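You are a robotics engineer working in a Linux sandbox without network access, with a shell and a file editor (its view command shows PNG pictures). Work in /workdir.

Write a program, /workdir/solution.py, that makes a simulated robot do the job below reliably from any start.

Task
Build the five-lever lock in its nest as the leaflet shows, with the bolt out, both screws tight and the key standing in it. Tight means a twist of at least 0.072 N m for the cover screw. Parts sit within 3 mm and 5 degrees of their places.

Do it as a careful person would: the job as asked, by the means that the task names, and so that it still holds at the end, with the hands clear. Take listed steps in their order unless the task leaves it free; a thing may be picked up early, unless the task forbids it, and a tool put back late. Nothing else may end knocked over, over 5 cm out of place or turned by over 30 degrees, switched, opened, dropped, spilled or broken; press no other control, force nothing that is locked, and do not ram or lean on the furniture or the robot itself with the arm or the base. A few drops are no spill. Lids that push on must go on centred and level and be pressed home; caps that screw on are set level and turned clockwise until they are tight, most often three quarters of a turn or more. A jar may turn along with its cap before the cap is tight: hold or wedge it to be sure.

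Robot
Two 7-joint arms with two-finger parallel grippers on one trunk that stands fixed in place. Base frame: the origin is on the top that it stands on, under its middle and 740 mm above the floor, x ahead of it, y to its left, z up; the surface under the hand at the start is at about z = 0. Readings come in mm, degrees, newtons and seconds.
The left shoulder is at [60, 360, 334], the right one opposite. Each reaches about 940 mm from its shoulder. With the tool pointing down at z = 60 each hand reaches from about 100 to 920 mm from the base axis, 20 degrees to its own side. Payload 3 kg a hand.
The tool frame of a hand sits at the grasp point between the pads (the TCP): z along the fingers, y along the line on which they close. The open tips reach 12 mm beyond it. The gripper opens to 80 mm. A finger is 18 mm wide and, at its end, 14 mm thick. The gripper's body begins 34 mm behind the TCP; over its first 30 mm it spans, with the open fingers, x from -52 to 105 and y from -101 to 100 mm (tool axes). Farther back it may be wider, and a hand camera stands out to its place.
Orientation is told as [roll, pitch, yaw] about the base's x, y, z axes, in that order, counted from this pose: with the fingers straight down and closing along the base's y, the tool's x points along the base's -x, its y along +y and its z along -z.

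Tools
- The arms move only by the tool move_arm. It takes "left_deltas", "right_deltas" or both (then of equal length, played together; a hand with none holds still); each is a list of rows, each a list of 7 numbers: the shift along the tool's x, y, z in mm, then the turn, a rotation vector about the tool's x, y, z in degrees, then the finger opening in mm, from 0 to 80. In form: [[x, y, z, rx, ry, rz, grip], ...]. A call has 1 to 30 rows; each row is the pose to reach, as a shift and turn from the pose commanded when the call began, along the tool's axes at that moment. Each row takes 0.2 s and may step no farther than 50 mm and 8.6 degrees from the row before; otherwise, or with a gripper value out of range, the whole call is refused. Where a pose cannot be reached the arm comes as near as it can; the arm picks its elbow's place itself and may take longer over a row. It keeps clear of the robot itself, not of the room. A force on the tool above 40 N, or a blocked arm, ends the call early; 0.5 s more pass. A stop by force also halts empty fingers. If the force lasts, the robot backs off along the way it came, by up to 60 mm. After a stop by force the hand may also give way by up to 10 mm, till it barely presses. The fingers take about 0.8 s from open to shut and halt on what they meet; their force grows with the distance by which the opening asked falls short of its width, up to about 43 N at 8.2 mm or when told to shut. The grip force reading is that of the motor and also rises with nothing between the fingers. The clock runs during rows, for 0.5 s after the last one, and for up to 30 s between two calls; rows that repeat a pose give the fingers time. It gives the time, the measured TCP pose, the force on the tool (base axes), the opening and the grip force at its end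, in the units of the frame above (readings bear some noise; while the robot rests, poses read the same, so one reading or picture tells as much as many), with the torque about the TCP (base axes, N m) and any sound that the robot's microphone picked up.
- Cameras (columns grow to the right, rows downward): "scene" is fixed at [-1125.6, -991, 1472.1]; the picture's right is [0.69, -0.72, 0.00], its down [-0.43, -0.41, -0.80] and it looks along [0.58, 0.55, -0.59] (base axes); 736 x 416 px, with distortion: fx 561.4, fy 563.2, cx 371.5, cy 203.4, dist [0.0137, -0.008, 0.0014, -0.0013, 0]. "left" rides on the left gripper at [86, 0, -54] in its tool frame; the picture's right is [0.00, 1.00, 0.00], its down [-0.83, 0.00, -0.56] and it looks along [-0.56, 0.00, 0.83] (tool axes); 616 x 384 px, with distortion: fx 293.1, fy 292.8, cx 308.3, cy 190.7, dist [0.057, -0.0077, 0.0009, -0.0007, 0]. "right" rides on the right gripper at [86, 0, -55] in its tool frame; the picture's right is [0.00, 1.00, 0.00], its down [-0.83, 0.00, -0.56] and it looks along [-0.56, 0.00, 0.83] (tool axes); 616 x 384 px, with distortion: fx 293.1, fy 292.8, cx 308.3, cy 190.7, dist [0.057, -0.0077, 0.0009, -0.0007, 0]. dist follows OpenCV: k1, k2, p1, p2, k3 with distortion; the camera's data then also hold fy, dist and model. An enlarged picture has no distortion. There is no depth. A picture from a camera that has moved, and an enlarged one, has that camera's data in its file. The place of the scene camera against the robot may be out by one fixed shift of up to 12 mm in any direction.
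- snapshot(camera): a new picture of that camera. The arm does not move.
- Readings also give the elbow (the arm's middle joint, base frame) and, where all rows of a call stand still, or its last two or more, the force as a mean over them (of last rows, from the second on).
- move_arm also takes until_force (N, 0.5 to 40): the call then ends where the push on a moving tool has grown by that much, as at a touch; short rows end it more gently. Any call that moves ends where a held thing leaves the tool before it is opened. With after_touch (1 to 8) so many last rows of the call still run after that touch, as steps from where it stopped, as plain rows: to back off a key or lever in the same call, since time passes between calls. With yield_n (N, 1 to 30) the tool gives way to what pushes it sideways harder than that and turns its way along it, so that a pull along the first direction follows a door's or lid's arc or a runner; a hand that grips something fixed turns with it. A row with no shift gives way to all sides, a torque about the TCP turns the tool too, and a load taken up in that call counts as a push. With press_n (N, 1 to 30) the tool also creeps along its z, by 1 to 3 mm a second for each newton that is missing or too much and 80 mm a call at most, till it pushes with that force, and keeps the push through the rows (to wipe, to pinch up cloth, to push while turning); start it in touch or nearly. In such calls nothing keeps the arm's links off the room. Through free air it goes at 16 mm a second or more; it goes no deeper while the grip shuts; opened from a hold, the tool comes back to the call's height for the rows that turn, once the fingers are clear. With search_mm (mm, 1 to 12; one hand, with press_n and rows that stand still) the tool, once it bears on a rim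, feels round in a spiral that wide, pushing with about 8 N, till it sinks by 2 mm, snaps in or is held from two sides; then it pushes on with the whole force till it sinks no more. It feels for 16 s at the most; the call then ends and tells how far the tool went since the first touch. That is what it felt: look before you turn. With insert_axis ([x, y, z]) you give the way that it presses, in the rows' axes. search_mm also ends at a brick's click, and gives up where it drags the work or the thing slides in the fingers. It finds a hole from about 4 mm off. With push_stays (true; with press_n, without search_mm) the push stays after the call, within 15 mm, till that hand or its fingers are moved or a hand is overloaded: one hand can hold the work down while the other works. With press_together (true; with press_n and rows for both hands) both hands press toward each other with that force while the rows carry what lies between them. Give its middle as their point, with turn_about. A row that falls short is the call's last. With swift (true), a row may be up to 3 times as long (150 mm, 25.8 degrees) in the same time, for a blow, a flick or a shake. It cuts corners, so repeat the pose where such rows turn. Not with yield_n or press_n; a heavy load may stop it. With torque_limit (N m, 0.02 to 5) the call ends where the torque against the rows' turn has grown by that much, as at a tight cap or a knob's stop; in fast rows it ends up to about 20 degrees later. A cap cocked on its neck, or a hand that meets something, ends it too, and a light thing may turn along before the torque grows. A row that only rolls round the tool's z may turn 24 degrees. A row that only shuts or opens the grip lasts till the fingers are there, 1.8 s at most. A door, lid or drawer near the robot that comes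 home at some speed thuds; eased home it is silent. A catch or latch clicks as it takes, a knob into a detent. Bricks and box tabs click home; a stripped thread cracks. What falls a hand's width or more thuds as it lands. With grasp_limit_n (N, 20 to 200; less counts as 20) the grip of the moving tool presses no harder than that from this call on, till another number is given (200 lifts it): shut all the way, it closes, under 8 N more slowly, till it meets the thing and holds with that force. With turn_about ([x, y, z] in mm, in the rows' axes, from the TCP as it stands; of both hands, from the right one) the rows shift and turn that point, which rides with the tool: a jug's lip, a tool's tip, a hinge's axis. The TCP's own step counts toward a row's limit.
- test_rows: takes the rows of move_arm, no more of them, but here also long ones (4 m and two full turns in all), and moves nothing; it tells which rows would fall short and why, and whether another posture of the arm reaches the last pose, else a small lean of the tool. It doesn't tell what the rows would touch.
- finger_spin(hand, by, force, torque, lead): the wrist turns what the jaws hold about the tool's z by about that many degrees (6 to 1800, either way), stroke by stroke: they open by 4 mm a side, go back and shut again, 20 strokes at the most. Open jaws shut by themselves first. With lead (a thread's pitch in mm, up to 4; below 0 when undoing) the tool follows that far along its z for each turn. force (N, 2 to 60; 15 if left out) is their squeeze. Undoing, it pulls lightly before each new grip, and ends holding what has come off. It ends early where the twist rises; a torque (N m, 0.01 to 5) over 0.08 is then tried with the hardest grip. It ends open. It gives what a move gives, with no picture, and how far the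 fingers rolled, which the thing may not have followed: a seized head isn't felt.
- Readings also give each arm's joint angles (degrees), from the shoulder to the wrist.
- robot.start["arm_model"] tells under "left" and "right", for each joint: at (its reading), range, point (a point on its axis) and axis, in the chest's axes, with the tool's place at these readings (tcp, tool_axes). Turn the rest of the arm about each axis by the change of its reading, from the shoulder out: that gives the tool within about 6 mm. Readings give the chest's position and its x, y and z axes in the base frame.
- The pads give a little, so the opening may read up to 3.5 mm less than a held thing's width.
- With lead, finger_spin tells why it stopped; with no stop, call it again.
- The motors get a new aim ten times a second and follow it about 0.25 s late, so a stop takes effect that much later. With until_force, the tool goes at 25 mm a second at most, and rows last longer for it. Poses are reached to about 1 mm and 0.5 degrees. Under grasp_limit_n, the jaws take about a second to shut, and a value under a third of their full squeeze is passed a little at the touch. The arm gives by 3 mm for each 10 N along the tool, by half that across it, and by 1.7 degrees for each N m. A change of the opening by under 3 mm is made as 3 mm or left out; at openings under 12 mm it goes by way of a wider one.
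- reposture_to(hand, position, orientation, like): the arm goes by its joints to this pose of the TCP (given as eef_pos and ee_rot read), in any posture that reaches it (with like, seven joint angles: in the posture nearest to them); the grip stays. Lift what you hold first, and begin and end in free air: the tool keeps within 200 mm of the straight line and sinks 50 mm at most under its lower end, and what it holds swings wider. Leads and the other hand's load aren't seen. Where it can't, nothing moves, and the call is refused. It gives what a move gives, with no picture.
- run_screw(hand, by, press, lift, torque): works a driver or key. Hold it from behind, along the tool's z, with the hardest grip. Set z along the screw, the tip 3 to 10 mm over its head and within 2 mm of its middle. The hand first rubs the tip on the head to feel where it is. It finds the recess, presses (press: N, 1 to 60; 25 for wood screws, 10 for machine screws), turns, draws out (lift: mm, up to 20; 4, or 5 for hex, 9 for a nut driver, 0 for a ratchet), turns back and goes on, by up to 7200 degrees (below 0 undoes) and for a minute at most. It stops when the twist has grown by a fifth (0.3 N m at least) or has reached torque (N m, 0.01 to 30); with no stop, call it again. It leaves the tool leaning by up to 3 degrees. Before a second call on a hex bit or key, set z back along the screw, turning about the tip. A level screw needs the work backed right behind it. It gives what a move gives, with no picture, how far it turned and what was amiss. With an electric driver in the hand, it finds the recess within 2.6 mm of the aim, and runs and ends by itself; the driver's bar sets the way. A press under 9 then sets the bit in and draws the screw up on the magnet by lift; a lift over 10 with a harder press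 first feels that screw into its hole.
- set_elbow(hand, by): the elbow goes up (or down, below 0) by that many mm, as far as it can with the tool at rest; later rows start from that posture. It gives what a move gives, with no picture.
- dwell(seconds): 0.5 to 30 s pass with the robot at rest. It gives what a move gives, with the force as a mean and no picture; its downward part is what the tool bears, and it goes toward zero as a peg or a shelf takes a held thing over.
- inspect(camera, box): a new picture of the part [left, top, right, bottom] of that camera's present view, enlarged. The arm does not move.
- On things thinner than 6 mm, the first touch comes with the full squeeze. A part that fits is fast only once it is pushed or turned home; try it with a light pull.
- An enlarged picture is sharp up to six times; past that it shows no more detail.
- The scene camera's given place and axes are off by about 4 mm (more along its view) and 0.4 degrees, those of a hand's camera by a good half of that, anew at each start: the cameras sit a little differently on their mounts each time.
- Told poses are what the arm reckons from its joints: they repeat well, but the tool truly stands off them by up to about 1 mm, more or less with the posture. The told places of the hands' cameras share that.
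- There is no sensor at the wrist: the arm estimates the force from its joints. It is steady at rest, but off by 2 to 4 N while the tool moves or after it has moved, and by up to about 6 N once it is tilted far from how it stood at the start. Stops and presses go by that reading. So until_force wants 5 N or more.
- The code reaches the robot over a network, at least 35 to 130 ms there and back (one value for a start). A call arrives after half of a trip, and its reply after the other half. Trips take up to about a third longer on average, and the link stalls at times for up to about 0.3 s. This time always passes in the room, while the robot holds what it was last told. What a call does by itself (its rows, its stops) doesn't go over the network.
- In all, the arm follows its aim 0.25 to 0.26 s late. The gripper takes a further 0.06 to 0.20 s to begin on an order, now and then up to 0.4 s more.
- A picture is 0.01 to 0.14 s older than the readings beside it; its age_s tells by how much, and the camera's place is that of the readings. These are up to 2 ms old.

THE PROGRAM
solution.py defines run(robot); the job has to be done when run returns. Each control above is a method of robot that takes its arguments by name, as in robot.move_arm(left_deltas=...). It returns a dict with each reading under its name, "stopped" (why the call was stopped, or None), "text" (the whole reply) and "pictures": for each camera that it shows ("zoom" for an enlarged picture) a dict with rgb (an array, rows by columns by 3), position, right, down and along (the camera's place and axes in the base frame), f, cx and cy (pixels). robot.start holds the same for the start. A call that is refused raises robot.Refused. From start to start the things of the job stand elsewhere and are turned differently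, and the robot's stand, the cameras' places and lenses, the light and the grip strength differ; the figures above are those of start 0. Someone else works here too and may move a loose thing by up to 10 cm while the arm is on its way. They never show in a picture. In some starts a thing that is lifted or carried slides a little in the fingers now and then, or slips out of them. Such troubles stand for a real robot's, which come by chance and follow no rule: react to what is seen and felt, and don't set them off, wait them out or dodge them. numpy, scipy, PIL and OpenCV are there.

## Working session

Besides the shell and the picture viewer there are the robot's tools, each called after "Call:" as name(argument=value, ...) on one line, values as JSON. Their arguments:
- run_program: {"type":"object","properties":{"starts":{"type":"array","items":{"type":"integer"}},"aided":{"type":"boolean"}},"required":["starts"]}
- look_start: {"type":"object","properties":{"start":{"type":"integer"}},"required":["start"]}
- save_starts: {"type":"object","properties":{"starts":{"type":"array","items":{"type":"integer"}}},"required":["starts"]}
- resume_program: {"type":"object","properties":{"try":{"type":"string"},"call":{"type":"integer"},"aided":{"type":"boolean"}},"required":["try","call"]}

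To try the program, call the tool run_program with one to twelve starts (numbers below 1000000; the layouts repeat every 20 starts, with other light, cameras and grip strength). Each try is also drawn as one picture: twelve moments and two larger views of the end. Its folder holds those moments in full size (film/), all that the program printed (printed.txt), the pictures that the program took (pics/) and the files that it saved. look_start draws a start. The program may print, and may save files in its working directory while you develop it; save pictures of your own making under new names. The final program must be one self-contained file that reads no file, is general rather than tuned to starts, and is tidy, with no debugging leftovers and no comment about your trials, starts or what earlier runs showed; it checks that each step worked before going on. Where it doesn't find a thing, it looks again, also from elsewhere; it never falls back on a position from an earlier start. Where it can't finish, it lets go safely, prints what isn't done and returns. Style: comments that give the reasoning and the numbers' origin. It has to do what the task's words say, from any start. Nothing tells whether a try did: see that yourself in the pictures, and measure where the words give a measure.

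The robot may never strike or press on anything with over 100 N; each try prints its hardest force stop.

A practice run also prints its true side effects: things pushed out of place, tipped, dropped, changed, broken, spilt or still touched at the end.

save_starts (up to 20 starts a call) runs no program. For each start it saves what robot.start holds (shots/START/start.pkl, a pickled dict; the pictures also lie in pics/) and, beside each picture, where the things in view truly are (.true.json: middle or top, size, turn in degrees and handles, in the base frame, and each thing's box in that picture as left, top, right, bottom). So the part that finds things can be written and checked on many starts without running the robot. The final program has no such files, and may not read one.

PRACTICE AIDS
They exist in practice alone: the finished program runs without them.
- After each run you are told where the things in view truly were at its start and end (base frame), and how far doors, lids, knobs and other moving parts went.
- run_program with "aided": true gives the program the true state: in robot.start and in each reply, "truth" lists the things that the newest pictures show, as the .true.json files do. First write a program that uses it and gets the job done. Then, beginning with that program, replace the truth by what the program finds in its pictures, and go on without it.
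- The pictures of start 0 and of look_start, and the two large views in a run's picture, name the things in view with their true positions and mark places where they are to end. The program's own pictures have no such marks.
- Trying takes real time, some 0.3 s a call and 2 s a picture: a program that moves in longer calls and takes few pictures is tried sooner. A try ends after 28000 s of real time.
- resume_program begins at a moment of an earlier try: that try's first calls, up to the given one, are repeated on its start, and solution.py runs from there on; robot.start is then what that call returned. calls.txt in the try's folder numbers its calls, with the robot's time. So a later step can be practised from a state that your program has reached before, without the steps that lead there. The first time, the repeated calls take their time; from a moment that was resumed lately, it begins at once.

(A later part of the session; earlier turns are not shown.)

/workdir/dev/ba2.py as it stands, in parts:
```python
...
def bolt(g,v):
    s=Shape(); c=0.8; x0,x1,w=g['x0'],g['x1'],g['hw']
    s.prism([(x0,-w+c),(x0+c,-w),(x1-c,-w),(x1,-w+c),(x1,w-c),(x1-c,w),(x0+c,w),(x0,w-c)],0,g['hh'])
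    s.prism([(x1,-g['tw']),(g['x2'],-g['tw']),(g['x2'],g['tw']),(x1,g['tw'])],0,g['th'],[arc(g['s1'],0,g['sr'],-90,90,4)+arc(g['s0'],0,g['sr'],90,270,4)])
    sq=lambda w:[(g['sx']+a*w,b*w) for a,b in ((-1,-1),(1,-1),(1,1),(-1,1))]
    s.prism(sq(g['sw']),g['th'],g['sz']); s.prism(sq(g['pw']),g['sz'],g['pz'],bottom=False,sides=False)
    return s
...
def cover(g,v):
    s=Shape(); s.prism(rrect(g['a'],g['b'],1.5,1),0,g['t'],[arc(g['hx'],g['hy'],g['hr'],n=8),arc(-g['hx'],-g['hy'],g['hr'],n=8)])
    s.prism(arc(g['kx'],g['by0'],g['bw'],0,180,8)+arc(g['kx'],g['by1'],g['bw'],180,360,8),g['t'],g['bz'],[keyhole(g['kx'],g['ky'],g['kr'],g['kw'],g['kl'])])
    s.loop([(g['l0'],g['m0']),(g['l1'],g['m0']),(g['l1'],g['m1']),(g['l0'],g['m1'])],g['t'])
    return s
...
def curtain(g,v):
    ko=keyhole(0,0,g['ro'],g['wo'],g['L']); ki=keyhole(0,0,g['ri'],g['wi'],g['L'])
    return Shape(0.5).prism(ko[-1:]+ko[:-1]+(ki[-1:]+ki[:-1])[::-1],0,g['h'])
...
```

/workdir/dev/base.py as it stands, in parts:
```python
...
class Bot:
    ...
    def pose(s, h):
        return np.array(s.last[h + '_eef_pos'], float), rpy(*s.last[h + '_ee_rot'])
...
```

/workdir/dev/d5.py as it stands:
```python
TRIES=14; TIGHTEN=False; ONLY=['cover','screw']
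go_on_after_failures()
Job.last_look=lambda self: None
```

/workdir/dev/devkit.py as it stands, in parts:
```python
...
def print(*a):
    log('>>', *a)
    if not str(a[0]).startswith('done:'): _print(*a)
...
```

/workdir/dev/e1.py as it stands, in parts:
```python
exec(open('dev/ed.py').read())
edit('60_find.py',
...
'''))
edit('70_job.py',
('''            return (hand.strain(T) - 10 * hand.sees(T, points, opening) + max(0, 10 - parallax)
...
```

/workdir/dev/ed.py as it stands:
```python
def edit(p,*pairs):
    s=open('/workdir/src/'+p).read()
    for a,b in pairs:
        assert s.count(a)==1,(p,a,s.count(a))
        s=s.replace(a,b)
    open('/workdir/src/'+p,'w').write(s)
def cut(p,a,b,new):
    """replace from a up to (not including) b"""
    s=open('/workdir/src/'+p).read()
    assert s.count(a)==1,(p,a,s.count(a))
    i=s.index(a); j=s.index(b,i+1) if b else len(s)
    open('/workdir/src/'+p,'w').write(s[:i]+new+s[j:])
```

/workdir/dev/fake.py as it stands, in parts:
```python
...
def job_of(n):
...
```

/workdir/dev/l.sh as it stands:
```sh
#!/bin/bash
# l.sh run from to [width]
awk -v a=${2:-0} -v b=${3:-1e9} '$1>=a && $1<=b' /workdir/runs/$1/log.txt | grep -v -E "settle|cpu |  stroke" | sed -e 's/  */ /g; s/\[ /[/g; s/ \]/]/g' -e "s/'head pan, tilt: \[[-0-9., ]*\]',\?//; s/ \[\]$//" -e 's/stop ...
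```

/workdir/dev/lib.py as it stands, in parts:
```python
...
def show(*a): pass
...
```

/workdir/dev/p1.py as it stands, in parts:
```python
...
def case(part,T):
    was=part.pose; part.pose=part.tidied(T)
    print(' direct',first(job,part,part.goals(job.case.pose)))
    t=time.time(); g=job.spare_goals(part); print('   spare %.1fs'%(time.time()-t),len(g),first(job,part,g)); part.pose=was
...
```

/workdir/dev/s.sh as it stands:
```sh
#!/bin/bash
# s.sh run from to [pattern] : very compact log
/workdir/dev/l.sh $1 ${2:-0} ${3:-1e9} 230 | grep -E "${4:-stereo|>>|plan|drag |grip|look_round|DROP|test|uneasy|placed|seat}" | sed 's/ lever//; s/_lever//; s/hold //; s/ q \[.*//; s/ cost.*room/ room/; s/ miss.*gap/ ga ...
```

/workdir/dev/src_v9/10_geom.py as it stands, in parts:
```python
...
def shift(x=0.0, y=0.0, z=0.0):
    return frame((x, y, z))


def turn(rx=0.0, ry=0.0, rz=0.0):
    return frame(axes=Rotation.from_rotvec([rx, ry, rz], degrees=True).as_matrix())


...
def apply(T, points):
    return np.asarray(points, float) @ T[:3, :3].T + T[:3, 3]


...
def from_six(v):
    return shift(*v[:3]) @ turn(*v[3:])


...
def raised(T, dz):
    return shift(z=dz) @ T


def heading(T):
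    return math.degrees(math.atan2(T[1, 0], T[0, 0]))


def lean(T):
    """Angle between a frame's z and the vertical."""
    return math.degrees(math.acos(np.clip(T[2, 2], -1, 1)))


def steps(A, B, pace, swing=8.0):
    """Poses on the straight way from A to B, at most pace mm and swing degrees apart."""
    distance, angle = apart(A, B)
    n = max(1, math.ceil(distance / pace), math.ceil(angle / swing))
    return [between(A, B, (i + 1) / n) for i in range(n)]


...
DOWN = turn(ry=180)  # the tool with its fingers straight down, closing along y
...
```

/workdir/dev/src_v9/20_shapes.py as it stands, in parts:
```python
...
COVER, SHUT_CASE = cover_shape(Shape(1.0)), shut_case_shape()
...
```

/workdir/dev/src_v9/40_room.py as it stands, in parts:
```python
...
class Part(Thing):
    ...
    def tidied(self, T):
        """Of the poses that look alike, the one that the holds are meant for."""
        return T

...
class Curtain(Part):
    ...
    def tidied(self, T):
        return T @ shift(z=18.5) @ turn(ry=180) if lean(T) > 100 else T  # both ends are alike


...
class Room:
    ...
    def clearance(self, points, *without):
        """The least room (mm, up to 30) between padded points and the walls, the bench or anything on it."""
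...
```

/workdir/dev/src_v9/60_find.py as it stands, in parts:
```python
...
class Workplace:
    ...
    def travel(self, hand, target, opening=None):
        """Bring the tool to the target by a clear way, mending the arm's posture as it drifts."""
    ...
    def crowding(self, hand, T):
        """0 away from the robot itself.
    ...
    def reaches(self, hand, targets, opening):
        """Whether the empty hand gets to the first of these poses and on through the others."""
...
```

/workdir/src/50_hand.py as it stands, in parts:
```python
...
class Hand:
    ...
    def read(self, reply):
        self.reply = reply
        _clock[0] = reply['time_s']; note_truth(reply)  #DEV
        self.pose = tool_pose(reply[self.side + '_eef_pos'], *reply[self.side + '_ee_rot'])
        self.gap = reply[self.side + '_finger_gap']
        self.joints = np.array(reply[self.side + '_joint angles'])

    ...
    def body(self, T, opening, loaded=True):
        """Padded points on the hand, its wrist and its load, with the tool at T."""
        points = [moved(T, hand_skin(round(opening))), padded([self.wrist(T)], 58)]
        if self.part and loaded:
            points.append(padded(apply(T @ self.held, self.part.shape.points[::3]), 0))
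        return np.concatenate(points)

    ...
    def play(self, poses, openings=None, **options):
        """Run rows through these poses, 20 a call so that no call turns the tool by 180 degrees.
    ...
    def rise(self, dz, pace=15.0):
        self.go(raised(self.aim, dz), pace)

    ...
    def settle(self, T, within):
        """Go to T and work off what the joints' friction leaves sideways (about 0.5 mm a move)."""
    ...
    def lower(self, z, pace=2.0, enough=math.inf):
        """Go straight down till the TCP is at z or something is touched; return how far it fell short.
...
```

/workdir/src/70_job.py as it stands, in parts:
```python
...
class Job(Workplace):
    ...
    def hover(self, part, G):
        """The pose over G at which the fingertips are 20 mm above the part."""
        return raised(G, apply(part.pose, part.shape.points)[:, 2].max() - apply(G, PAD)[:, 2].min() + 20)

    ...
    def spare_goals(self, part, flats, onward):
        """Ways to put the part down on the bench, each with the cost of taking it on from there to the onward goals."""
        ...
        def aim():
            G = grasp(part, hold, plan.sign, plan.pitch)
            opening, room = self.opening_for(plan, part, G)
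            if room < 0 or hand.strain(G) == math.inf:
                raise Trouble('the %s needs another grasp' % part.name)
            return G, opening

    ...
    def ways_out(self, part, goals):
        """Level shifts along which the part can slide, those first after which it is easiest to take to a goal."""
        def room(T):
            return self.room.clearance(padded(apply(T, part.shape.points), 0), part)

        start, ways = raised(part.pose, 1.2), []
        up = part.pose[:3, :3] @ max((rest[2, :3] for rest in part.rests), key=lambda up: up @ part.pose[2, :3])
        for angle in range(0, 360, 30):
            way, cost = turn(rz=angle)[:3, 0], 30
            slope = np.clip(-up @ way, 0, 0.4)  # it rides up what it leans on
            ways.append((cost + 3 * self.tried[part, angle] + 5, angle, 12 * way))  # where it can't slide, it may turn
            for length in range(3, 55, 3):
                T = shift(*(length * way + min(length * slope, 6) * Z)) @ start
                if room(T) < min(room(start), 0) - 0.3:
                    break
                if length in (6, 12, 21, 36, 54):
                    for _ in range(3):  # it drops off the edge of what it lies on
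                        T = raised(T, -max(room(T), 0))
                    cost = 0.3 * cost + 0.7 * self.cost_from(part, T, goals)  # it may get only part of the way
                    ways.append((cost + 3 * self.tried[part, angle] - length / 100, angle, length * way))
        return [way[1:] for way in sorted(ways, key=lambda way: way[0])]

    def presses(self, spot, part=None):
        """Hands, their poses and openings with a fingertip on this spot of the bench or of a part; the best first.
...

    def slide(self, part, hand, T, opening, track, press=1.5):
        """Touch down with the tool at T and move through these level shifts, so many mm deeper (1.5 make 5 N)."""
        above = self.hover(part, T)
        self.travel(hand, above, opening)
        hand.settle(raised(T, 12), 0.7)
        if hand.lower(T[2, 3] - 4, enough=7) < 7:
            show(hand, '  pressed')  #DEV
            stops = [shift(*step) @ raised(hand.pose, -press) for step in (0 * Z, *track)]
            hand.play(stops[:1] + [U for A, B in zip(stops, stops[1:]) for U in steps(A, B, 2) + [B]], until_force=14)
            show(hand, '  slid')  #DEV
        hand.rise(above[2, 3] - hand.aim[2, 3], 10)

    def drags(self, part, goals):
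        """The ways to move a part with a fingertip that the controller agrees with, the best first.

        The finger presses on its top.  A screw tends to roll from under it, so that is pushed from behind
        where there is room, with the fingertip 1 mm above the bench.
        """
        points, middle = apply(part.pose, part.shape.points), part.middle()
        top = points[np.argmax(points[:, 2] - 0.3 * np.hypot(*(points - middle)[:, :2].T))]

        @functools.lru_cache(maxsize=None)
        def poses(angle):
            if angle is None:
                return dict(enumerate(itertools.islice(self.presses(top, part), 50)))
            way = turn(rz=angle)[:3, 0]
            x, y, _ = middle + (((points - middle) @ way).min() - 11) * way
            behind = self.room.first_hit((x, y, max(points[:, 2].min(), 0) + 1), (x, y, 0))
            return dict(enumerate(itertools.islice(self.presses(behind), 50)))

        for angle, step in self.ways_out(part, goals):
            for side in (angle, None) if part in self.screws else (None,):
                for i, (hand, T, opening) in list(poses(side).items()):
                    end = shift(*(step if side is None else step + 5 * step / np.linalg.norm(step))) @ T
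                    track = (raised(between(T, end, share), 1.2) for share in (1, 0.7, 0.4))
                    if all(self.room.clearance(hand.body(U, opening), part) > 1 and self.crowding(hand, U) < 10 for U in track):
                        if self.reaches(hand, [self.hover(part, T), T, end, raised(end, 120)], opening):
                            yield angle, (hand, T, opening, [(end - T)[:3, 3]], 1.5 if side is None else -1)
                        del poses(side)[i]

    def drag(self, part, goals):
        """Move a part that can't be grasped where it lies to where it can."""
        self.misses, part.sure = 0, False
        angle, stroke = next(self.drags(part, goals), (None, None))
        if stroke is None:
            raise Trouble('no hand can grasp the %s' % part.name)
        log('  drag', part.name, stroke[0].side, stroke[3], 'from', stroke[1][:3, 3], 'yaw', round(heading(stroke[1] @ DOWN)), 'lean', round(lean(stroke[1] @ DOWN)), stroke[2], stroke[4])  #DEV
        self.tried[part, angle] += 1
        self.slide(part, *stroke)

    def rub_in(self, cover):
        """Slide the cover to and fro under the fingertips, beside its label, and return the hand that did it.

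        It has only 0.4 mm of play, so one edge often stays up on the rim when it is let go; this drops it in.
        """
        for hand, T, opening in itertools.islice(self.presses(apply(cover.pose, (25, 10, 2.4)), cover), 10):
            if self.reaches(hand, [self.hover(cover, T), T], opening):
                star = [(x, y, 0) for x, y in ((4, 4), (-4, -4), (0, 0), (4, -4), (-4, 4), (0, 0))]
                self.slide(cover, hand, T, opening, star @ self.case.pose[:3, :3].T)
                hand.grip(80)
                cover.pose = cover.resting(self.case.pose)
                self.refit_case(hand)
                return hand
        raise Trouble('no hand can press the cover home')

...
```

```bash
cd /workdir; dev/s.sh 062_start177 55 700 'stereo|>>|plan|drag |grip|look_round|pressed|slid |placed|seat|peck|!' 170 | cut -c1-170 | head -90
```

```text
 55.0 seat off [0.21 -0.62 -0.03]
 64.5 ! right [312.9 -77.5 44.7] gap 0.0 25.3
 64.5 pressed right [312.9 -77.5 44.7] gap 0.0 25.3
 70.3 ! right [311. -79.7 44.7] gap 0.0 25.9
 70.3 slid right [311. -79.7 44.7] gap 0.0 25.9
 73.5 placed cover off [0.3 0.41 -0.11 0.02 0.2 -0.01]
 73.5 >> done: put in the cover
 73.5 plan screw 1 left (0, 0, 1.5) pitch 50 yaw -62 -> -60 lean 27 room 2.0 1.8 
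 93.3 016_screw_1_stereo q 0.81 [194.41 -166.91 4.55 40.95 69.11 -51.44] flat
 100.2 grip short 0.8 gap 8.3 22.8
 113.5 ! left [328.9 -88.5 46.9] gap 8.3 22.7
 115.3 ! left [329. -88.5 46.9] gap 8.3 23.0
 115.3 peck (0, 0) off [-0.03 0.94 1.62]
 118.1 placed screw 1 off [-0.07 0.09 -0.32 -0.59 -0.12 0.06]
 118.1 >> done: put in the screw 1
 118.1 plan screw 2 left (0, 0, 1.5) pitch -15 yaw 170 -> 150 lean 15 room 2.0 2.4 [306.71 -268.1 4.5 -96.17 25.77 120.91]
 118.1 plan screw 2 left (0, 0, 1.5) pitch -15 yaw -168 -> 150 lean 15 room 2.0 2.4 [306.71 -268.1 4.5 -96.17 25.77 120.91]
 118.1 plan screw 2 left (0, 0, 1.5) pitch -15 yaw 170 -> 150 lean 15 room 2.0 2.4 [306.71 -268.1 4.5 -96.17 25.77 120.91]
 118.1 plan screw 2 left (0, 0, 1.5) pitch -15 yaw -168 -> 150 lean 15 room 2.0 2.4 [306.71 -268.1 4.5 -96.17 25.77 120.91]
 118.1 drag screw 2 left [array([27. , 46.77, 0.])] from [207.72 -321.63 23.99] yaw -30 lean 32 80 1.5
 149.8 pressed left [207.4 -322.4 21.9] gap 79.9 0.1
 156.8 slid left [234.6 -275.7 20.5] gap 79.9 0.0
 165.7 023_screw_2_stereo q 0.70 [183.66 -354.99 3.84 -97.85 23.54 122.97] flat
 165.7 look_round 1.49
 165.7 plan screw 2 left (0, 0, 1.5) pitch -15 yaw 175 -> 150 lean 15 room 2.0 2.4 [306.71 -268.1 4.5 -96.17 25.77 120.91]
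 165.7 plan screw 2 left (0, 0, 1.5) pitch -15 yaw 175 -> 150 lean 15 room 2.0 2.4 [306.71 -268.1 4.5 -96.17 25.77 120.91]
 165.7 drag screw 2 left [array([46.77, 27. , 0.])] from [186.74 -304.23 23.79] yaw 0 lean 46 80 1.5
 198.9 pressed left [187.1 -304.7 22.3] gap 79.7 0.0
 205.8 slid left [234.2 -277.6 20.6] gap 79.9 0.2
 214.9 026_screw_2_stereo q 0.70 [185.38 -354.05 3.44 -95.43 26.86 119.84] flat
 214.9 look_round 1.49
 214.9 plan screw 2 left (0, 0, 1.5) pitch -15 yaw 171 -> 150 lean 15 room 1.8 2.4 [306.71 -268.1 4.5 -96.17 25.77 120.91]
 214.9 plan screw 2 left (0, 0, 1.5) pitch -15 yaw 171 -> 150 lean 15 room 1.8 2.4 [306.71 -268.1 4.5 -96.17 25.77 120.91]
 214.9 drag screw 2 left [array([46.77, 27. , 0.])] from [188.43 -308.26 23.64] yaw 0 lean 46 80 1.5
 243.2 pressed left [188.6 -308.8 22.6] gap 79.7 0.1
 250.2 slid left [235.4 -281.8 20.9] gap 79.9 0.0
 259.6 029_screw_2_stereo q 0.71 [190.27 -352.73 3.06 -93.31 29.48 117.27] flat
 259.6 look_round 1.51
 259.6 plan screw 2 left (0, 0, 1.5) pitch -15 yaw 167 -> 150 lean 15 room 1.7 2.4 [306.71 -268.1 4.5 -96.17 25.77 120.91]
 259.6 plan screw 2 left (0, 0, 1.5) pitch -15 yaw 167 -> 150 lean 15 room 1.7 2.4 [306.71 -268.1 4.5 -96.17 25.77 120.91]
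 259.6 drag screw 2 left [array([27. , 46.77, 0.])] from [198.11 -302.43 23.69] yaw -8 lean 39 80 1.5
 288.5 ! left [198.1 -302.8 23.] gap 79.9 0.0
 288.5 pressed left [198.1 -302.8 23.] gap 79.9 0.0
 295.7 slid left [225.7 -255.8 21.8] gap 79.9 0.1
 305.8 032_screw_2_stereo q 0.70 [192.02 -348.67 1.65 -94.07 28.58 118.16] flat
 305.8 look_round 1.49
 305.8 plan screw 2 left (0, 0, 1.5) pitch -15 yaw 168 -> 150 lean 15 room 1.4 2.4 [306.71 -268.1 4.5 -96.17 25.77 120.91]
 305.8 plan screw 2 left (0, 0, 1.5) pitch -15 yaw 168 -> 150 lean 15 room 1.4 2.4 [306.71 -268.1 4.5 -96.17 25.77 120.91]
 305.8 drag screw 2 left [array([36., 0., 0.])] from [209.33 -300.33 23.07] yaw -22 lean 25 80 1.5
 339.5 ! left [209.3 -300.2 22.8] gap 79.9 0.1
 339.5 pressed left [209.3 -300.2 22.8] gap 79.9 0.1
 344.0 slid left [245.1 -300.1 21.3] gap 79.9 0.0
 354.9 035_screw_2_stereo q 0.71 [211.9 -351.61 5.29 -92.03 31.03 115.67] flat
 354.9 look_round 1.51
 354.9 plan screw 2 left (0, 0, 1.5) pitch -25 yaw 165 -> -30 lean 25 room 2.5 2.4 [313.29 -271.9 4.5 20.13 75.12 -25.31]
 384.1 037_screw_2_stereo q 0.38 [211.99 -352.34 3.71 -91.82 31.31 115.39] flat
 384.1 >> the screw 2 is not where it was
 405.6 ! right [338.5 -417.8 253.9] gap 79.9 0.0
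 414.1 040_screw_2_stereo q 0.71 [213.13 -353.53 4.1 -92.05 31. 115.71] flat
 414.1 look_round 1.52
 414.1 plan screw 2 left (0, 0, 1.5) pitch -25 yaw 165 -> -30 lean 25 room 2.1 2.4 [313.29 -271.9 4.5 20.13 75.12 -25.31]
 443.8 042_screw_2_stereo q 0.40 [213.37 -352.23 4.53 -91.64 31.5 115.2] flat
 443.8 >> the screw 2 is not where it was
 475.1 045_screw_2_stereo q 0.71 [213.12 -353.5 2.7 -91.67 31.45 115.23] flat
 475.1 look_round 1.52
 475.1 plan screw 2 left (0, 0, 1.5) pitch -25 yaw 164 -> -30 lean 25 room 1.6 2.4 [313.29 -271.9 4.5 20.13 75.12 -25.31]
 490.4 plan screw 2 left (0, 0, 1.5) pitch -25 yaw 164 -> 0 lean 25 room 1.6 2.4 [313.8 -270. 4.5 0. 77. 0.]
 505.4 047_screw_2_stereo q 0.41 [211.91 -352.25 3.91 -91.71 31.42 115.27] flat
 505.4 >> the screw 2 is not where it was
 534.5 050_screw_2_stereo q 0.72 [213.28 -353.57 2.62 -92.08 30.93 115.78] flat
 534.5 look_round 1.52
 534.5 drag screw 2 right [array([0., 59., 0.])] from [261.36 -382.3 14.81] yaw 75 lean 46 80 -1
 558.2 ! right [261.6 -382.7 15.] gap 79.9 0.0
 558.2 pressed right [261.6 -382.7 15.] gap 79.9 0.0
 565.8 slid right [261.6 -324.2 16.6] gap 79.9 0.0
 575.6 053_screw_2_stereo q 0.74 [213.12 -305.43 2.43 -90.18 33.25 113.31] flat
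 575.6 look_round 1.58
 575.6 plan screw 2 right (0, 0, -3.7) pitch 50 yaw 50 -> 30 lean 50 room 1.0 1.9 [308.1 -266.71 4.5 -78.46 45.3 98.64]
 589.1 055_screw_2_stereo q 0.77 [212.68 -305.06 4.04 -90.47 33.02 113.55] flat
 595.2 grip short 0.7 gap 14.9 19.4
 602.3 ! right [313.2 -268.5 16.1] gap 14.9 19.0
 605.1 plan screw 2 right (0, 0, 1.5) pitch 50 yaw 120 -> 150 lean 28 room 2.4 1.7 
 613.9 058_screw_2_stereo q 0.78 [307.59 -267.23 3.94 -78.1 45.7 98.1] flat
 620.1 grip short 0.6 gap 7.9 23.2
 634.6 ! right [280.7 -11.6 50.7] gap 7.9 22.7
 635.8 ! right [280.8 -11.6 50.7] gap 7.9 23.0
 635.8 peck (0, 0) off [0.17 0.57 3.53]
 641.8 ! right [279.4 -11.4 50.9] gap 7.9 23.1
 642.9 ! right [279.5 -11.4 50.9] gap 7.9 22.9
 642.9 peck (1.5, 0) off [-1.13 0.77 3.73]
```

```bash
cd /workdir; grep -E "^ *(64.5|70.3) " runs/062_start177/log.txt | cut -c1-330; grep -E "^ *(3[78][0-9]\.[0-9]) " runs/062_start177/log.txt | cut -c1-200; python3 dev/mont.py dev/m.png 2 runs/062_start177/036_screw_2.jpg runs/062_start177/037_screw_2_stereo.jpg; grep -n "def refine" -A62 src/30_vision.py
```

```text
  64.5    ! right [312.9 -77.5  44.7] miss [-0.47  0.04  2.69] F [0.8, 1.8, 2.6] gap 0.0 25.3 q [ 34  14  10 158 -15   9  59] ["stopped in row 10 (right hand): the force on the tool changed by as much as was asked; the commanded pose now lies on the row's line, as far along as the tool g"]
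  64.5   pressed right [312.9 -77.5  44.7] miss [0. 0. 0.] F [0.8, 1.8, 2.6] gap 0.0 25.3 q [ 34  14  10 158 -15   9  59] ["stopped in row 10 (right hand): the force on the tool changed by as much as was asked; the commanded pose now lies on the row's line, as far along as the tool g"]
  70.3    ! right [311.  -79.7  44.7] miss [-1.9 -2.2  1.5] F [0.9, 2.2, 3.0] gap 0.0 25.9 q [ 35  14  10 158 -15   8  59] ["stopped in row 3 (right hand): the force on the tool changed by as much as was asked; the commanded pose now lies on the row's line, as far along as the tool go"]
  70.3   slid right [311.  -79.7  44.7] miss [0. 0. 0.] F [0.9, 2.2, 3.0] gap 0.0 25.9 q [ 35  14  10 158 -15   8  59] ["stopped in row 3 (right hand): the force on the tool changed by as much as was asked; the commanded pose now lies on the row's line, as far along as the tool go"]
 371.1    foretold [ 90.  41. -23.  82.  22.  73.  16.] [ 39.  50.  47.  82. -28.  75.  43.]
 371.1    limber left 0.5 [ 39.  50.  47.  82. -28.  75.  43.] [ 39.  50.  47.  82. -28.  75.  43.] REFUSED
 373.4    foretold [ 37.  50.  49.  88. -39.  67.  20.] [ 27.  66.  71.  86. -61.  80.  29.]
 373.4    limber left 3.3 [ 27.  66.  71.  86. -61.  80.  29.] [ 27.  66.  71.  86. -61.  80.  29.] REFUSED
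 375.0    limber left 1.7 [ 22.  69.  73.  93. -70.  71.   3.] [ 22.  69.  73.  93. -70.  71.   3.] REFUSED
 376.5    limber left 1.3 [ 19.  76.  75.  94. -72.  66. -28.] [ 19.  76.  75.  94. -72.  66. -28.] REFUSED
 378.0    limber left 0.8 [ 20.  84.  78.  88. -68.  70. -63.] [ 20.  84.  78.  88. -68.  70. -63.] REFUSED
 381.0    limber left 1.7 [  29.   85.   75.   73.  -55.   81. -101.] [  38.   67.   49.   75.  -26.   68. -112.] 
 382.0    036_screw_2 q 0.79 [ 211.98 -352.34    3.68  -92.28   31.34  115.33] 
 384.1    037_screw_2_stereo q 0.38 [ 211.99 -352.34    3.71  -91.82   31.31  115.39] flat
 384.1 >> the screw 2 is not where it was
 387.9    test left left hand would fall short: row 4, 5, 6, 7, 8, 9, 10, 11, 12 (row 4: the arm would meet the other arm; short by 5.0 mm and 8.0 degrees; another posture of the arm reaches the last 
 387.9    limber left 0.5 [  46.   70.   48.   61.  -24.   75. -112.] [  46.   70.   48.   61.  -24.   75. -112.] REFUSED
136:def refine(views, shape, guess, spread, reaches=(2.0, 1.2, 0.8, 0.5, 0.35, 0.3), screens=(), about=None):
137-    """Move the guess till the shape's edges lie on those of the pictures.
138-
139-    spread tells how far it is likely to be off (mm and degrees), along and about the axes of the
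140-    frame `about`; by default those of the base, at the shape's origin.
141-    """
142-    about = frame(guess[:3, 3]) if about is None else about
143-    rest = inv(about) @ guess
144-    prior = np.diag(1 / np.square(np.asarray(spread, float)))
145-    x = np.zeros(6)
146-    for reach in reaches:
147-        T = about @ from_six(x) @ rest
148-        nudged = [about @ from_six(x + 0.01 * e) @ rest for e in np.eye(6)]
149-        H, g = prior.copy(), -prior @ x
150-        for view in views:
151-            k = view.visible(shape, T, screens)
152-            if len(k) < 5:
153-                continue
154-            found, normal, weight = view.edges(shape, T, k, reach)
155-            scale = view.scale(apply(T, shape.points[k]))
156-            misses = [((view.project(apply(U, shape.points[k])) - found) * normal).sum(1) / scale for U in [T] + nudged]
157-            J = (np.array(misses[1:]) - misses[0]).T / 0.01
158-            # Neighbouring points share their errors, so each counts as good to 0.3 mm only.
159-            weight = weight / (1 + (misses[0] / (0.5 * reach)) ** 2) ** 2 / 0.3 ** 2
160-            H += J.T @ (weight[:, None] * J)
161-            g -= J.T @ (weight * misses[0])
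162-        x += np.linalg.solve(H, g)
163-    return Fit(about @ from_six(x) @ rest, views, shape, screens)
164-
165-
166-def scan(view, shape, guesses, reach, cell, keep=4, mask=None, plane=np.eye(4)):
167-    """Slide each guessed pose up to reach mm along the plane's x and y; return the best (score, pose).
168-
169-    The picture is redrawn on a few planes at the heights of the shape's edges, where sliding the
170-    thing just shifts its edges.  The score compares edge directions only, so it depends on neither
171-    light nor colour.
172-    """
173-    eye = apply(inv(plane), view.eye[:3, 3])
174-    centre = apply(inv(plane) @ guesses[0], shape.ball[0])
175-    spacing = 1.5 * cell * abs(eye[2] - centre[2]) / reach  # keeps the parallax under a cell
176-    templates = []
177-    for T in guesses:
178-        k = shape.showing(apply(inv(T), view.eye[:3, 3]), 160)
179-        U = inv(plane) @ T
180-        ray, along = apply(U, shape.points[k]) - eye, shape.along[k] @ U[:3, :3].T
181-        layer = np.round((eye[2] + ray[:, 2] - centre[2]) / spacing).astype(int)
182-        ray /= ray[:, 2:]
183-        spot = eye + ray * (centre[2] + layer * spacing - eye[2])[:, None]
184-        along = along - ray * along[:, 2:]
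185-        doubled = np.exp(2j * np.arctan2(along[:, 1], along[:, 0]))
186-        direction = np.round(np.angle(doubled) / np.pi * 6).astype(int) % 12
187-        crosswise = (doubled * doubled.sum().conj()).real < 0
188-        templates.append(np.c_[crosswise, layer, direction, np.round((spot - centre)[:, :2] / cell).astype(int)])
189-    r, pad = math.ceil(reach / cell), int(np.abs(np.concatenate(templates)[:, 3:]).max())
190-    zoom = min(1.0, 1.3 / (cell * view.scale(apply(plane, centre))))
191-    image, mask = (cv2.resize(a, None, fx=zoom, fy=zoom, interpolation=cv2.INTER_AREA)
192-                   for a in (view.image, np.float32(view.unexplained() if mask is None else mask)))
193-    square = np.array(box(-1, 1, -1, 1), np.float32) * (r + pad)
194-
195-    @functools.lru_cache(maxsize=None)
196-    def field(layer):
197-        pixels = view.project(apply(plane, centre + np.c_[square * cell, [layer * spacing] * 4]))
198-        warp = cv2.getPerspectiveTransform(square + (r + pad), ((pixels + 0.5) * zoom - 0.5).astype(np.float32))
```

View /workdir/dev/m.png

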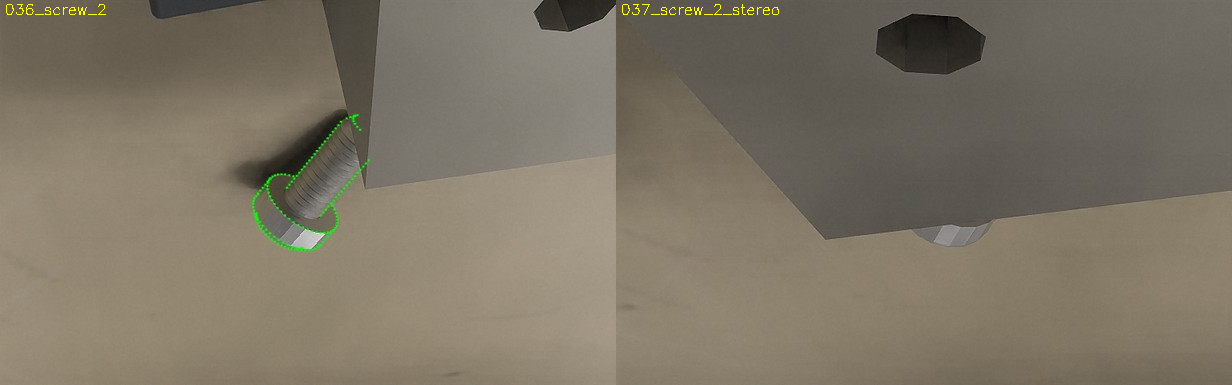

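```bash
cd /workdir; cat > /tmp/e.py <<'EOF'
exec(open('dev/ed.py').read())
cut('70_job.py', '    def slide(self, part, hand, T, opening, track, press=1.5):', '    def drags(self', '''    def slide(self, part, hand, T, opening, strokes, press=1.5):
        """For each stroke, touch down with the tool at T, press so many mm deeper (1.5 make 5 N) and shift by that much."""
        above = self.hover(part, T)
        self.travel(hand, above, opening)
        for stroke in strokes:
            hand.settle(raised(T, 10), 0.7)
            if hand.lower(T[2, 3] - 4, enough=7) < 7:
                show(hand, '  pressed')  #DEV
                start = raised(hand.pose, -press)
                end = shift(*stroke) @ start
                hand.play([start, *steps(start, end, 2), end], until_force=14)
                show(hand, '  slid')  #DEV
            hand.rise(10, 10)
        hand.rise(above[2, 3] - hand.aim[2, 3], 10)

''')
edit('70_job.py', ('''                star = [(x, y, 0) for x, y in ((4, 4), (-4, -4), (0, 0), (4, -4), (-4, 4), (0, 0))]
                self.slide(cover, hand, T, opening, star @ self.case.pose[:3, :3].T)
''', '''                diagonals = [(3, 3, 0), (-3, -3, 0), (3, -3, 0), (-3, 3, 0)]
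                self.slide(cover, hand, T, opening, diagonals @ self.case.pose[:3, :3].T)
'''),
('''        """Level shifts along which the part can slide, those first after which it is easiest to take to a goal."""''',
 '''        """Level shifts (cost, angle, step) along which the part can slide; the cost is that of taking it on to a goal."""'''),
('''        return [way[1:] for way in sorted(ways, key=lambda way: way[0])]
''', '''        return ways
'''))
cut('70_job.py', '''        for angle, step in self.ways_out(part, goals):
''', '    def drag(self, part, goals):', '''        ways = self.ways_out(part, goals)
        options = [(cost + 5, angle, step, None) for cost, angle, step in ways]
        options += [(cost, angle, step * (1 + 5 / np.linalg.norm(step)), angle) for cost, angle, step in ways if part in self.screws]
        for _, angle, step, side in sorted(options, key=lambda option: option[0]):
            for i, (hand, T, opening) in list(poses(side).items()):
                track = (shift(*(share * step + 1.2 * Z)) @ T for share in (1, 0.7, 0.4))
                if all(self.room.clearance(hand.body(U, opening), part) > 1 and self.crowding(hand, U) < 10 for U in track):
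                    if self.reaches(hand, [self.hover(part, T), T, shift(*step) @ T, shift(*(step + 120 * Z)) @ T], opening):
                        yield angle, (hand, T, opening, [step], 1.5 if side is None else -1)
                    del poses(side)[i]

''')
EOF
python3 /tmp/e.py; dev/mk.sh dev/d5.py; cat > dev/p12.py <<'EOF'
exec(open('dev/fake.py').read())
job=job_of(17); part=job.screws[0]; part.pose=part.tidied(from_six([182.4,-365,4.5,-101.2,18.8,127.2]))
job.cover.pose=None; job.bolt.pose=None; job.curtain.pose=None; job.case.shape=SHUT_CASE
t=time.time()
goals=job.spare_goals(part,part.flats,part.goals(job.case.pose))
for c,a,s in sorted(job.ways_out(part,goals),key=lambda w:w[0])[:14]: print(round(c,1),a,s)
print(time.time()-t)
points, middle = apply(part.pose, part.shape.points), part.middle()
for angle in range(0,360,30):
    way = turn(rz=angle)[:3, 0]
    x, y, _ = middle + (((points - middle) @ way).min() - 11) * way
    p=list(itertools.islice(job.presses(np.array([x,y,0])),50)); print(angle,round(x),round(y),len(p),[(h.side[0],round(heading(T@DOWN)),round(lean(T@DOWN)),o) for h,T,o in p[:8]],'%.0f s'%(time.time()-t))
EOF
export OPENBLAS_NUM_THREADS=1; python3 dev/p12.py
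```

```text
9.1 30 [46.77 27.    0.  ]
9.4 60 [27.   46.77  0.  ]
10.6 30 [31.18 18.    0.  ]
11.1 60 [18.   31.18  0.  ]
13.0 60 [10.5  18.19  0.  ]
13.1 90 [ 0. 54.  0.]
13.3 0 [36.  0.  0.]
14.3 30 [18.19 10.5   0.  ]
15.7 60 [ 6.   10.39  0.  ]
17.4 90 [ 0. 36.  0.]
18.6 0 [21.  0.  0.]
19.1 0 [12.  0.  0.]
19.4 90 [ 0. 21.  0.]
19.7 330 [ 18.19 -10.5    0.  ]
11.106611728668213
0 166 -366 0 [] 12 s
30 170 -376 0 [] 12 s
60 178 -381 0 [] 13 s
90 186 -382 0 [] 14 s
120 195 -382 4 [('l', -38, 25, 80), ('l', 150, 0, 80), ('l', 150, 0, 80), ('l', 150, 0, 80)] 15 s
150 203 -376 12 [('l', -30, 25, 80), ('l', -30, 25, 80), ('l', -38, 25, 80), ('l', -38, 25, 80), ('l', 150, 0, 80), ('l', 150, 0, 80), ('l', 150, 0, 80), ('l', 150, 0, 80)] 17 s
180 205 -366 30 [('l', -22, 25, 80), ('l', -30, 25, 80), ('r', 75, 46, 80), ('r', 75, 46, 80), ('r', 82, 46, 80), ('l', -38, 25, 80), ('r', 75, 39, 80), ('r', 75, 39, 80)] 18 s
210 201 -358 30 [('l', -22, 25, 80), ('l', -15, 32, 80), ('l', -15, 32, 80), ('l', -30, 25, 80), ('l', -30, 25, 80), ('r', 75, 46, 80), ('l', -22, 32, 80), ('l', -38, 25, 80)] 20 s
240 193 -353 19 [('l', -15, 32, 80), ('l', -8, 39, 80), ('l', -30, 25, 80), ('l', -30, 25, 80), ('l', -22, 32, 80), ('l', -38, 25, 80), ('l', -38, 25, 80), ('r', -22, 39, 80)] 21 s
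270 186 -349 20 [('l', -30, 25, 80), ('l', 0, 46, 80), ('l', -30, 25, 80), ('l', 0, 46, 80), ('r', -8, 46, 80), ('r', -8, 46, 80), ('r', 0, 46, 80), ('r', 0, 46, 80)] 22 s
300 176 -350 8 [('r', -8, 46, 80), ('l', -8, 46, 80), ('r', -8, 46, 80), ('l', -8, 46, 80), ('l', -22, 39, 80), ('l', -22, 39, 80), ('r', -22, 39, 80), ('r', -22, 39, 80)] 23 s
330 169 -357 0 [] 23 s
```

Call:
run_program(starts=[177,173,156])

```text
start 177: the program ran to its end; ended at 642 s after 383 calls; force stops 0; side effects: none; picture: runs/063_start177/film.png
truly, at the start (base frame, mm): deadbolt middle [98.0, -94.0, 9.0], turned 158.0 degrees; red-dot lever middle [310.0, 148.0, 13.0], turned 2.0 degrees; green-dot lever middle [310.0, 317.0, 13.0], turned -3.0 degrees; white-dot lever middle [310.0, 91.0, 13.0], turned 1.0 degrees; blue-dot lever middle [310.0, 263.0, 13.0], turned -1.0 degrees; black-dot lever middle [310.0, 204.0, 13.0], turned 3.0 degrees; keyhole curtain middle [404.0, -71.0, 9.0], turned -91.0 degrees; lock cover middle [339.0, -337.0, 7.0], turned -78.0 degrees; lever key middle [266.0, -423.0, 41.0], turned -90.0 degrees; cover screw middle [186.0, -366.0, 3.0], turned -72.0 degrees; cover screw middle [193.0, -165.0, 4.0], turned 119.0 degrees; leaflet middle [594.0, 120.0, 133.0], turned -98.0 degrees; yellow screwdriver middle [461.0, -238.0, 15.0], turned -97.0 degrees; stock carton middle [650.0, -490.0, 45.0], turned -95.0 degrees; lock case middle [303.0, -52.0, 20.0], turned -90.0 degrees
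truly, at the end (base frame, mm): deadbolt middle [98.0, -94.0, 9.0], turned 158.0 degrees; red-dot lever middle [310.0, 148.0, 13.0], turned 2.0 degrees; green-dot lever middle [310.0, 317.0, 13.0], turned -3.0 degrees; white-dot lever middle [310.0, 91.0, 13.0], turned 1.0 degrees; keyhole curtain middle [404.0, -71.0, 9.0], turned -91.0 degrees; lock cover middle [304.0, -51.0, 37.0], turned -90.0 degrees; lever key middle [266.0, -423.0, 41.0], turned -90.0 degrees; cover screw middle [272.0, -5.0, 33.0], turned -48.0 degrees; lock case middle [303.0, -52.0, 20.0], turned -90.0 degrees; yellow screwdriver middle [461.0, -238.0, 15.0], turned -97.0 degrees; leaflet middle [594.0, 120.0, 133.0], turned -98.0 degrees; brass padlock middle [303.0, -768.0, 9.0], turned -82.0 degrees; key packet middle [413.0, -775.0, 9.0], turned -96.0 degrees; white box inner wall middle [353.0, -916.0, 2.0], turned to -0.0 degrees (shut 90.0, open 0.0); white box wall top middle [353.0, -945.0, 2.0], turned to -0.0 degrees (shut 90.0, open 0.0)
truly, parts that move: white box inner wall turns from 90 (shut) to 0 (open) degrees: -0 at the start, -0 to -0 on the way, -0 at the end; white box wall top turns from 90 (shut) to 0 (open) degrees: -0 at the start, -0 to -0 on the way, -0 at the end
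the screw 2 is not seen in the fingers
the right arm was stopped on its way

start 173: the program ran to its end; ended at 234 s after 174 calls; force stops 0; side effects: none; picture: runs/063_start173/film.png
truly, at the start (base frame, mm): deadbolt middle [256.0, -80.0, 9.0], turned -105.0 degrees; red-dot lever middle [307.0, 299.0, 13.0], turned -1.0 degrees; green-dot lever middle [310.0, 468.0, 13.0], turned -3.0 degrees; white-dot lever middle [309.0, 238.0, 13.0], turned 7.0 degrees; blue-dot lever middle [310.0, 413.0, 13.0], turned -1.0 degrees; black-dot lever middle [310.0, 354.0, 13.0], turned 3.0 degrees; keyhole curtain middle [202.0, 200.0, 9.0], turned -86.0 degrees; lock cover middle [380.0, -62.0, 7.0], turned -81.0 degrees; lever key middle [266.0, -273.0, 41.0], turned -90.0 degrees; cover screw middle [240.0, -359.0, 4.0], turned -106.0 degrees; cover screw middle [268.0, -34.0, 22.0], turned -61.0 degrees; leaflet middle [509.0, 328.0, 133.0], turned -88.0 degrees; yellow screwdriver middle [544.0, -65.0, 15.0], turned -66.0 degrees; lock case middle [303.0, 98.0, 20.0], turned -90.0 degrees; stock carton middle [650.0, -340.0, 45.0], turned -95.0 degrees
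truly, at the end (base frame, mm): deadbolt middle [256.0, -80.0, 9.0], turned -105.0 degrees; red-dot lever middle [307.0, 299.0, 13.0], turned -1.0 degrees; green-dot lever middle [310.0, 468.0, 13.0], turned -3.0 degrees; white-dot lever middle [309.0, 238.0, 13.0], turned 7.0 degrees; blue-dot lever middle [310.0, 413.0, 13.0], turned -1.0 degrees; black-dot lever middle [310.0, 354.0, 13.0], turned 3.0 degrees; keyhole curtain middle [202.0, 200.0, 9.0], turned -86.0 degrees; lock cover middle [304.0, 98.0, 37.0], turned -90.0 degrees; cover screw middle [272.0, 145.0, 33.0], turned 165.0 degrees; cover screw middle [334.0, 51.0, 33.0], turned -56.0 degrees; lock case middle [303.0, 98.0, 20.0], turned -90.0 degrees; leaflet middle [509.0, 328.0, 133.0], turned -88.0 degrees; yellow screwdriver middle [544.0, -65.0, 15.0], turned -66.0 degrees
the screw 2 does not look seated

start 156: the program ran to its end; ended at 815 s after 466 calls; force stops 0; side effects: none; picture: runs/063_start156/film.png
truly, at the start (base frame, mm): deadbolt middle [151.0, -233.0, 9.0], turned -26.0 degrees; red-dot lever middle [310.0, 248.0, 13.0], turned 2.0 degrees; green-dot lever middle [310.0, 417.0, 13.0], turned -3.0 degrees; white-dot lever middle [306.0, 191.0, 13.0], turned 2.0 degrees; blue-dot lever middle [310.0, 363.0, 13.0], turned -1.0 degrees; black-dot lever middle [310.0, 304.0, 13.0], turned 3.0 degrees; keyhole curtain middle [134.0, -56.0, 9.0], turned 47.0 degrees; lock cover middle [358.0, -234.0, 7.0], turned -61.0 degrees; lever key middle [266.0, -323.0, 41.0], turned -90.0 degrees; leaflet middle [576.0, 303.0, 133.0], turned -106.0 degrees; stock carton middle [650.0, -390.0, 45.0], turned -95.0 degrees; yellow screwdriver middle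 [511.0, -82.0, 15.0], turned -69.0 degrees; lock case middle [303.0, 48.0, 20.0], turned -90.0 degrees
truly, at the end (base frame, mm): deadbolt middle [151.0, -229.0, 9.0], turned -20.0 degrees; red-dot lever middle [310.0, 248.0, 13.0], turned 2.0 degrees; green-dot lever middle [310.0, 417.0, 13.0], turned -3.0 degrees; white-dot lever middle [306.0, 191.0, 13.0], turned 2.0 degrees; blue-dot lever middle [310.0, 363.0, 13.0], turned -1.0 degrees; black-dot lever middle [310.0, 304.0, 13.0], turned 3.0 degrees; lock cover middle [303.0, 49.0, 37.0], turned -90.0 degrees; cover screw middle [272.0, 95.0, 33.0], turned -165.0 degrees; cover screw middle [334.0, 1.0, 33.0], turned -133.0 degrees; lock case middle [303.0, 48.0, 20.0], turned -90.0 degrees; yellow screwdriver middle [511.0, -82.0, 15.0], turned -69.0 degrees; steel stool middle [200.0, 100.0, -415.0], turned 110.0 degrees; leaflet middle [576.0, 303.0, 133.0], turned -106.0 degrees
truly, parts that move: white box inner wall turns from 90 (shut) to 0 (open) degrees: -0 at the start, -0 to -0 on the way, -0 at the end; white box left front ear turns from 90 (shut) to 0 (open) degrees: -0 at the start, -0 to -0 on the way, -0 at the end
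the fingers met something above the screw 1
the fingers met something above the screw 1
the fingers met something above the screw 1
the fingers met something above the screw 1
the screw 1 is not seen in the fingers
the screw 2 is not where it was
```

```bash
cd /workdir; dev/s.sh 063_start156 0 900 'stereo|>>|plan|drag |grip|slid |placed|peck|held' 150 | head -100
```

```text
 10.7 plan cover right (1, -23, 9) pitch 20 yaw 28 -> 0 lean 20 room 5.1 12.5 
 36.8 010_cover_stereo q 0.95 [358.24 -233.74 0.2 0.01 0.02 -61.53] flat
 42.6 grip short 0.4 gap 16.8 30.3
 54.1 013_cover_held q 0.91 [303.38 47.7 40.26 0.38 -0.38 -90.25] change [-0.58 -0.03 -0.17 0.01 -0.46 0.03]
 70.3 slid right [315. 21.9 45.1] gap 0.0 23.3
 76.1 slid right [310.3 26. 45.2] gap 0.0 23.2
 81.8 slid right [309.9 20.5 45.2] gap 0.0 23.7
 87.5 slid right [316. 25.6 45.2] gap 0.0 23.8
 91.5 placed cover off [-0.44 0.17 0.1 -0.18 0.02 0.01]
 91.5 >> done: put in the cover
 127.7 drag screw 1 left [array([0., 59., 0.])] from [261.26 -279.17 14.68] yaw 120 lean 25 80 -1
 150.2 slid left [261.4 -220.4 16.3] gap 80.0 0.1
 175.3 018_screw_1_stereo q 0.75 [207.84 -239.71 3.06 29.17 73.05 -36.66] flat
 175.3 plan screw 1 left (0, 0, 1.5) pitch 45 yaw 114 -> -150 lean 45 room 1.7 2.4 [283.29 -148.1 4.5 -20.13 75.12 25.31]
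 205.3 020_screw_1_stereo q 0.80 [208.63 -240.98 6.21 28.93 73.08 -36.38] flat
 210.5 >> the fingers met something above the screw 1
 244.7 023_screw_1_stereo q 0.74 [207.84 -240.03 2.41 29.23 73.06 -36.72] flat
 244.7 plan screw 1 left (0, 0, 1.5) pitch 45 yaw 114 -> -150 lean 45 room 1.5 2.4 [283.29 -148.1 4.5 -20.13 75.12 25.31]
 275.2 025_screw_1_stereo q 0.80 [208.78 -241.14 5.99 29.02 73.08 -36.48] flat
 280.7 >> the fingers met something above the screw 1
 319.9 028_screw_1_stereo q 0.76 [207.69 -240.33 2.13 29.42 73.02 -36.95] flat
 319.9 plan screw 1 right (0, 0, 1.5) pitch 45 yaw 114 -> 0 lean 45 room 1.4 2.4 [276.2 -150. 4.5 -112.05 0. 140.87]
 334.8 030_screw_1_stereo q 0.84 [207.05 -240.13 4.42 29.52 72.93 -37.1] flat
 340.5 >> the fingers met something above the screw 1
 358.6 033_screw_1_stereo q 0.75 [207.68 -240.46 1.88 29.92 72.9 -37.57] flat
 389.6 drag screw 1 left [array([29.5, 51.1, 0.])] from [193.42 -251.36 14.68] yaw -15 lean 25 0 -1
 416.2 036_screw_1_stereo q 0.71 [207.43 -241.21 5.16 29.52 72.93 -37.11] flat
 416.2 plan screw 1 left (0, 0, 1.5) pitch 45 yaw 114 -> -60 lean 45 room 2.4 2.4 [278.1 -146.71 4.5 -78.46 45.3 98.64]
 416.2 plan screw 1 left (0, 0, 1.5) pitch 40 yaw 114 -> -60 lean 40 room 2.4 2.4 [278.1 -146.71 4.5 -78.46 45.3 98.64]
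 416.2 plan screw 1 right (0, 0, 1.5) pitch 45 yaw 114 -> 0 lean 45 room 2.4 2.4 [276.2 -150. 4.5 -112.05 0. 140.87]
 452.9 038_screw_1_stereo q 0.81 [207.08 -240.67 5.93 29.6 72.89 -37.22] flat
 458.1 >> the fingers met something above the screw 1
 474.4 041_screw_1_stereo q 0.75 [207.83 -241.11 2.09 29.38 73.02 -36.9] flat
 474.4 plan screw 1 left (0, 0, 1.5) pitch 45 yaw 114 -> -150 lean 45 room 1.4 2.4 [283.29 -148.1 4.5 -20.13 75.12 25.31]
 506.0 043_screw_1_stereo q 0.80 [208.62 -242.01 6.67 29.49 72.96 -37.07] flat
 513.9 grip short 1.5 gap 8.0 21.3
 521.7 044_screw_1_held q 0.34 [285.23 -147.67 11.23 -20.8 75.85 25.51] change [0.05 0.05 0. -0.19 -0.98 -0.46]
 521.7 >> the screw 1 is not seen in the fingers
 595.8 053_screw_1_stereo q 0.76 [208.29 -243.14 1.88 26.89 93.37 -25.56] TILTED (flat 0.69)
 595.8 054_screw_1_stereo q 0.58 [195.81 -246.26 2.66 179.98 -0.02 -0.05] flat
 595.8 055_screw_1_stereo q 0.54 [185.57 -242.53 2.71 179.98 0.16 -0.04] flat
 595.8 plan screw 1 left (0, 0, 1.5) pitch 28 yaw -33 -> 0 lean 9 room 1.1 3.6 [283.8 -150. 4.5 0. 77. 0.]
 627.0 057_screw_1_stereo q 0.66 [207.86 -242.51 6.71 22.23 74.72 -27.94] flat
 633.0 grip short 0.4 gap 8.0 22.5
 640.5 058_screw_1_held q 0.86 [282.94 -149.68 11.05 0.68 92.24 -0.62] change [0.06 0.1 0.1 0.15 15.24 0.62]
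 646.5 plan screw 1 right (0, 0, 1.5) pitch 50 yaw 0 -> 90 lean 27 room 2.9 2.2 
 667.1 060_screw_1_stereo q 0.80 [283.99 -151.43 4.45 2.36 77.09 -2.96] flat
 673.1 grip short 0.7 gap 8.0 22.0
 684.3 063_screw_1_held q 0.67 [334.19 1.62 51.17 -0.44 0.42 89.78] change [-0.11 -0.03 0.01 -0.02 0.74 0.02]
 688.8 peck (0, 0) off [0.23 -0.31 -0.31]
 691.7 placed screw 1 off [0.38 -0.54 -0.67 -0.38 -0.45 0.02]
 691.7 >> done: put in the screw 1
 691.7 plan screw 2 right (0, 0, 1.5) pitch 50 yaw -114 -> 0 lean 27 room 2.0 2.3 
 691.7 plan screw 2 right (0, 0, 1.5) pitch 50 yaw 44 -> 30 lean 50 room 2.0 2.4 [366.71 -331.9 4.5 96.17 25.77 -120.91]
 709.0 066_screw_2_stereo q 0.39 [337.74 -374.04 13.44 88.45 35.1 -111.29] flat
 709.0 >> the screw 2 is not where it was
 739.3 070_screw_2_stereo q 0.73 [261.67 -423.85 2.03 92.28 30.73 -115.98] flat
 739.3 plan screw 2 left (0, 0, 1.5) pitch -15 yaw -143 -> -60 lean 15 room 1.4 2.4 [371.9 -333.29 4.5 40.07 69.41 -50.38]
 755.1 plan screw 2 left (0, 0, 1.5) pitch 15 yaw 37 -> 150 lean 15 room 1.4 2.4 [373.29 -331.9 4.5 20.13 75.12 -25.31]
 755.1 plan screw 2 right (0, 0, -3.7) pitch 50 yaw -53 -> 30 lean 50 room 0.9 1.9 [371.9 -333.29 4.5 40.07 69.41 -50.38]
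 764.1 072_screw_2_stereo q 0.77 [262.48 -423.79 4.86 92.09 30.97 -115.74] flat
 770.2 grip short -0.4 gap 15.6 18.1
 777.3 073_screw_2_held q 0.65 [370.79 -333.28 10.19 40.05 69.88 -50.08] change [0.02 -0.14 -0. -0.41 -0.11 -0.26]
 783.0 plan screw 2 right (0, 0, 1.5) pitch 50 yaw -60 -> 0 lean 27 room 2.5 2.2 
 789.7 075_screw_2_stereo q 0.82 [371.24 -333.96 5.04 40.33 69.39 -50.62] flat
 795.5 grip short -0.5 gap 8.0 18.2
 809.2 078_screw_2_held q 0.69 [272.27 95.91 49.83 -0.14 -0.21 0.14] change [0.3 -0.02 -0. -0.01 -0.39 -0.03]
 812.8 peck (0, 0) off [0.05 -0.14 -1.01]
 815.3 placed screw 2 off [0.28 -0.35 -0.31 -0.28 -0.73 -0.07]
 815.3 >> done: put in the screw 2
```

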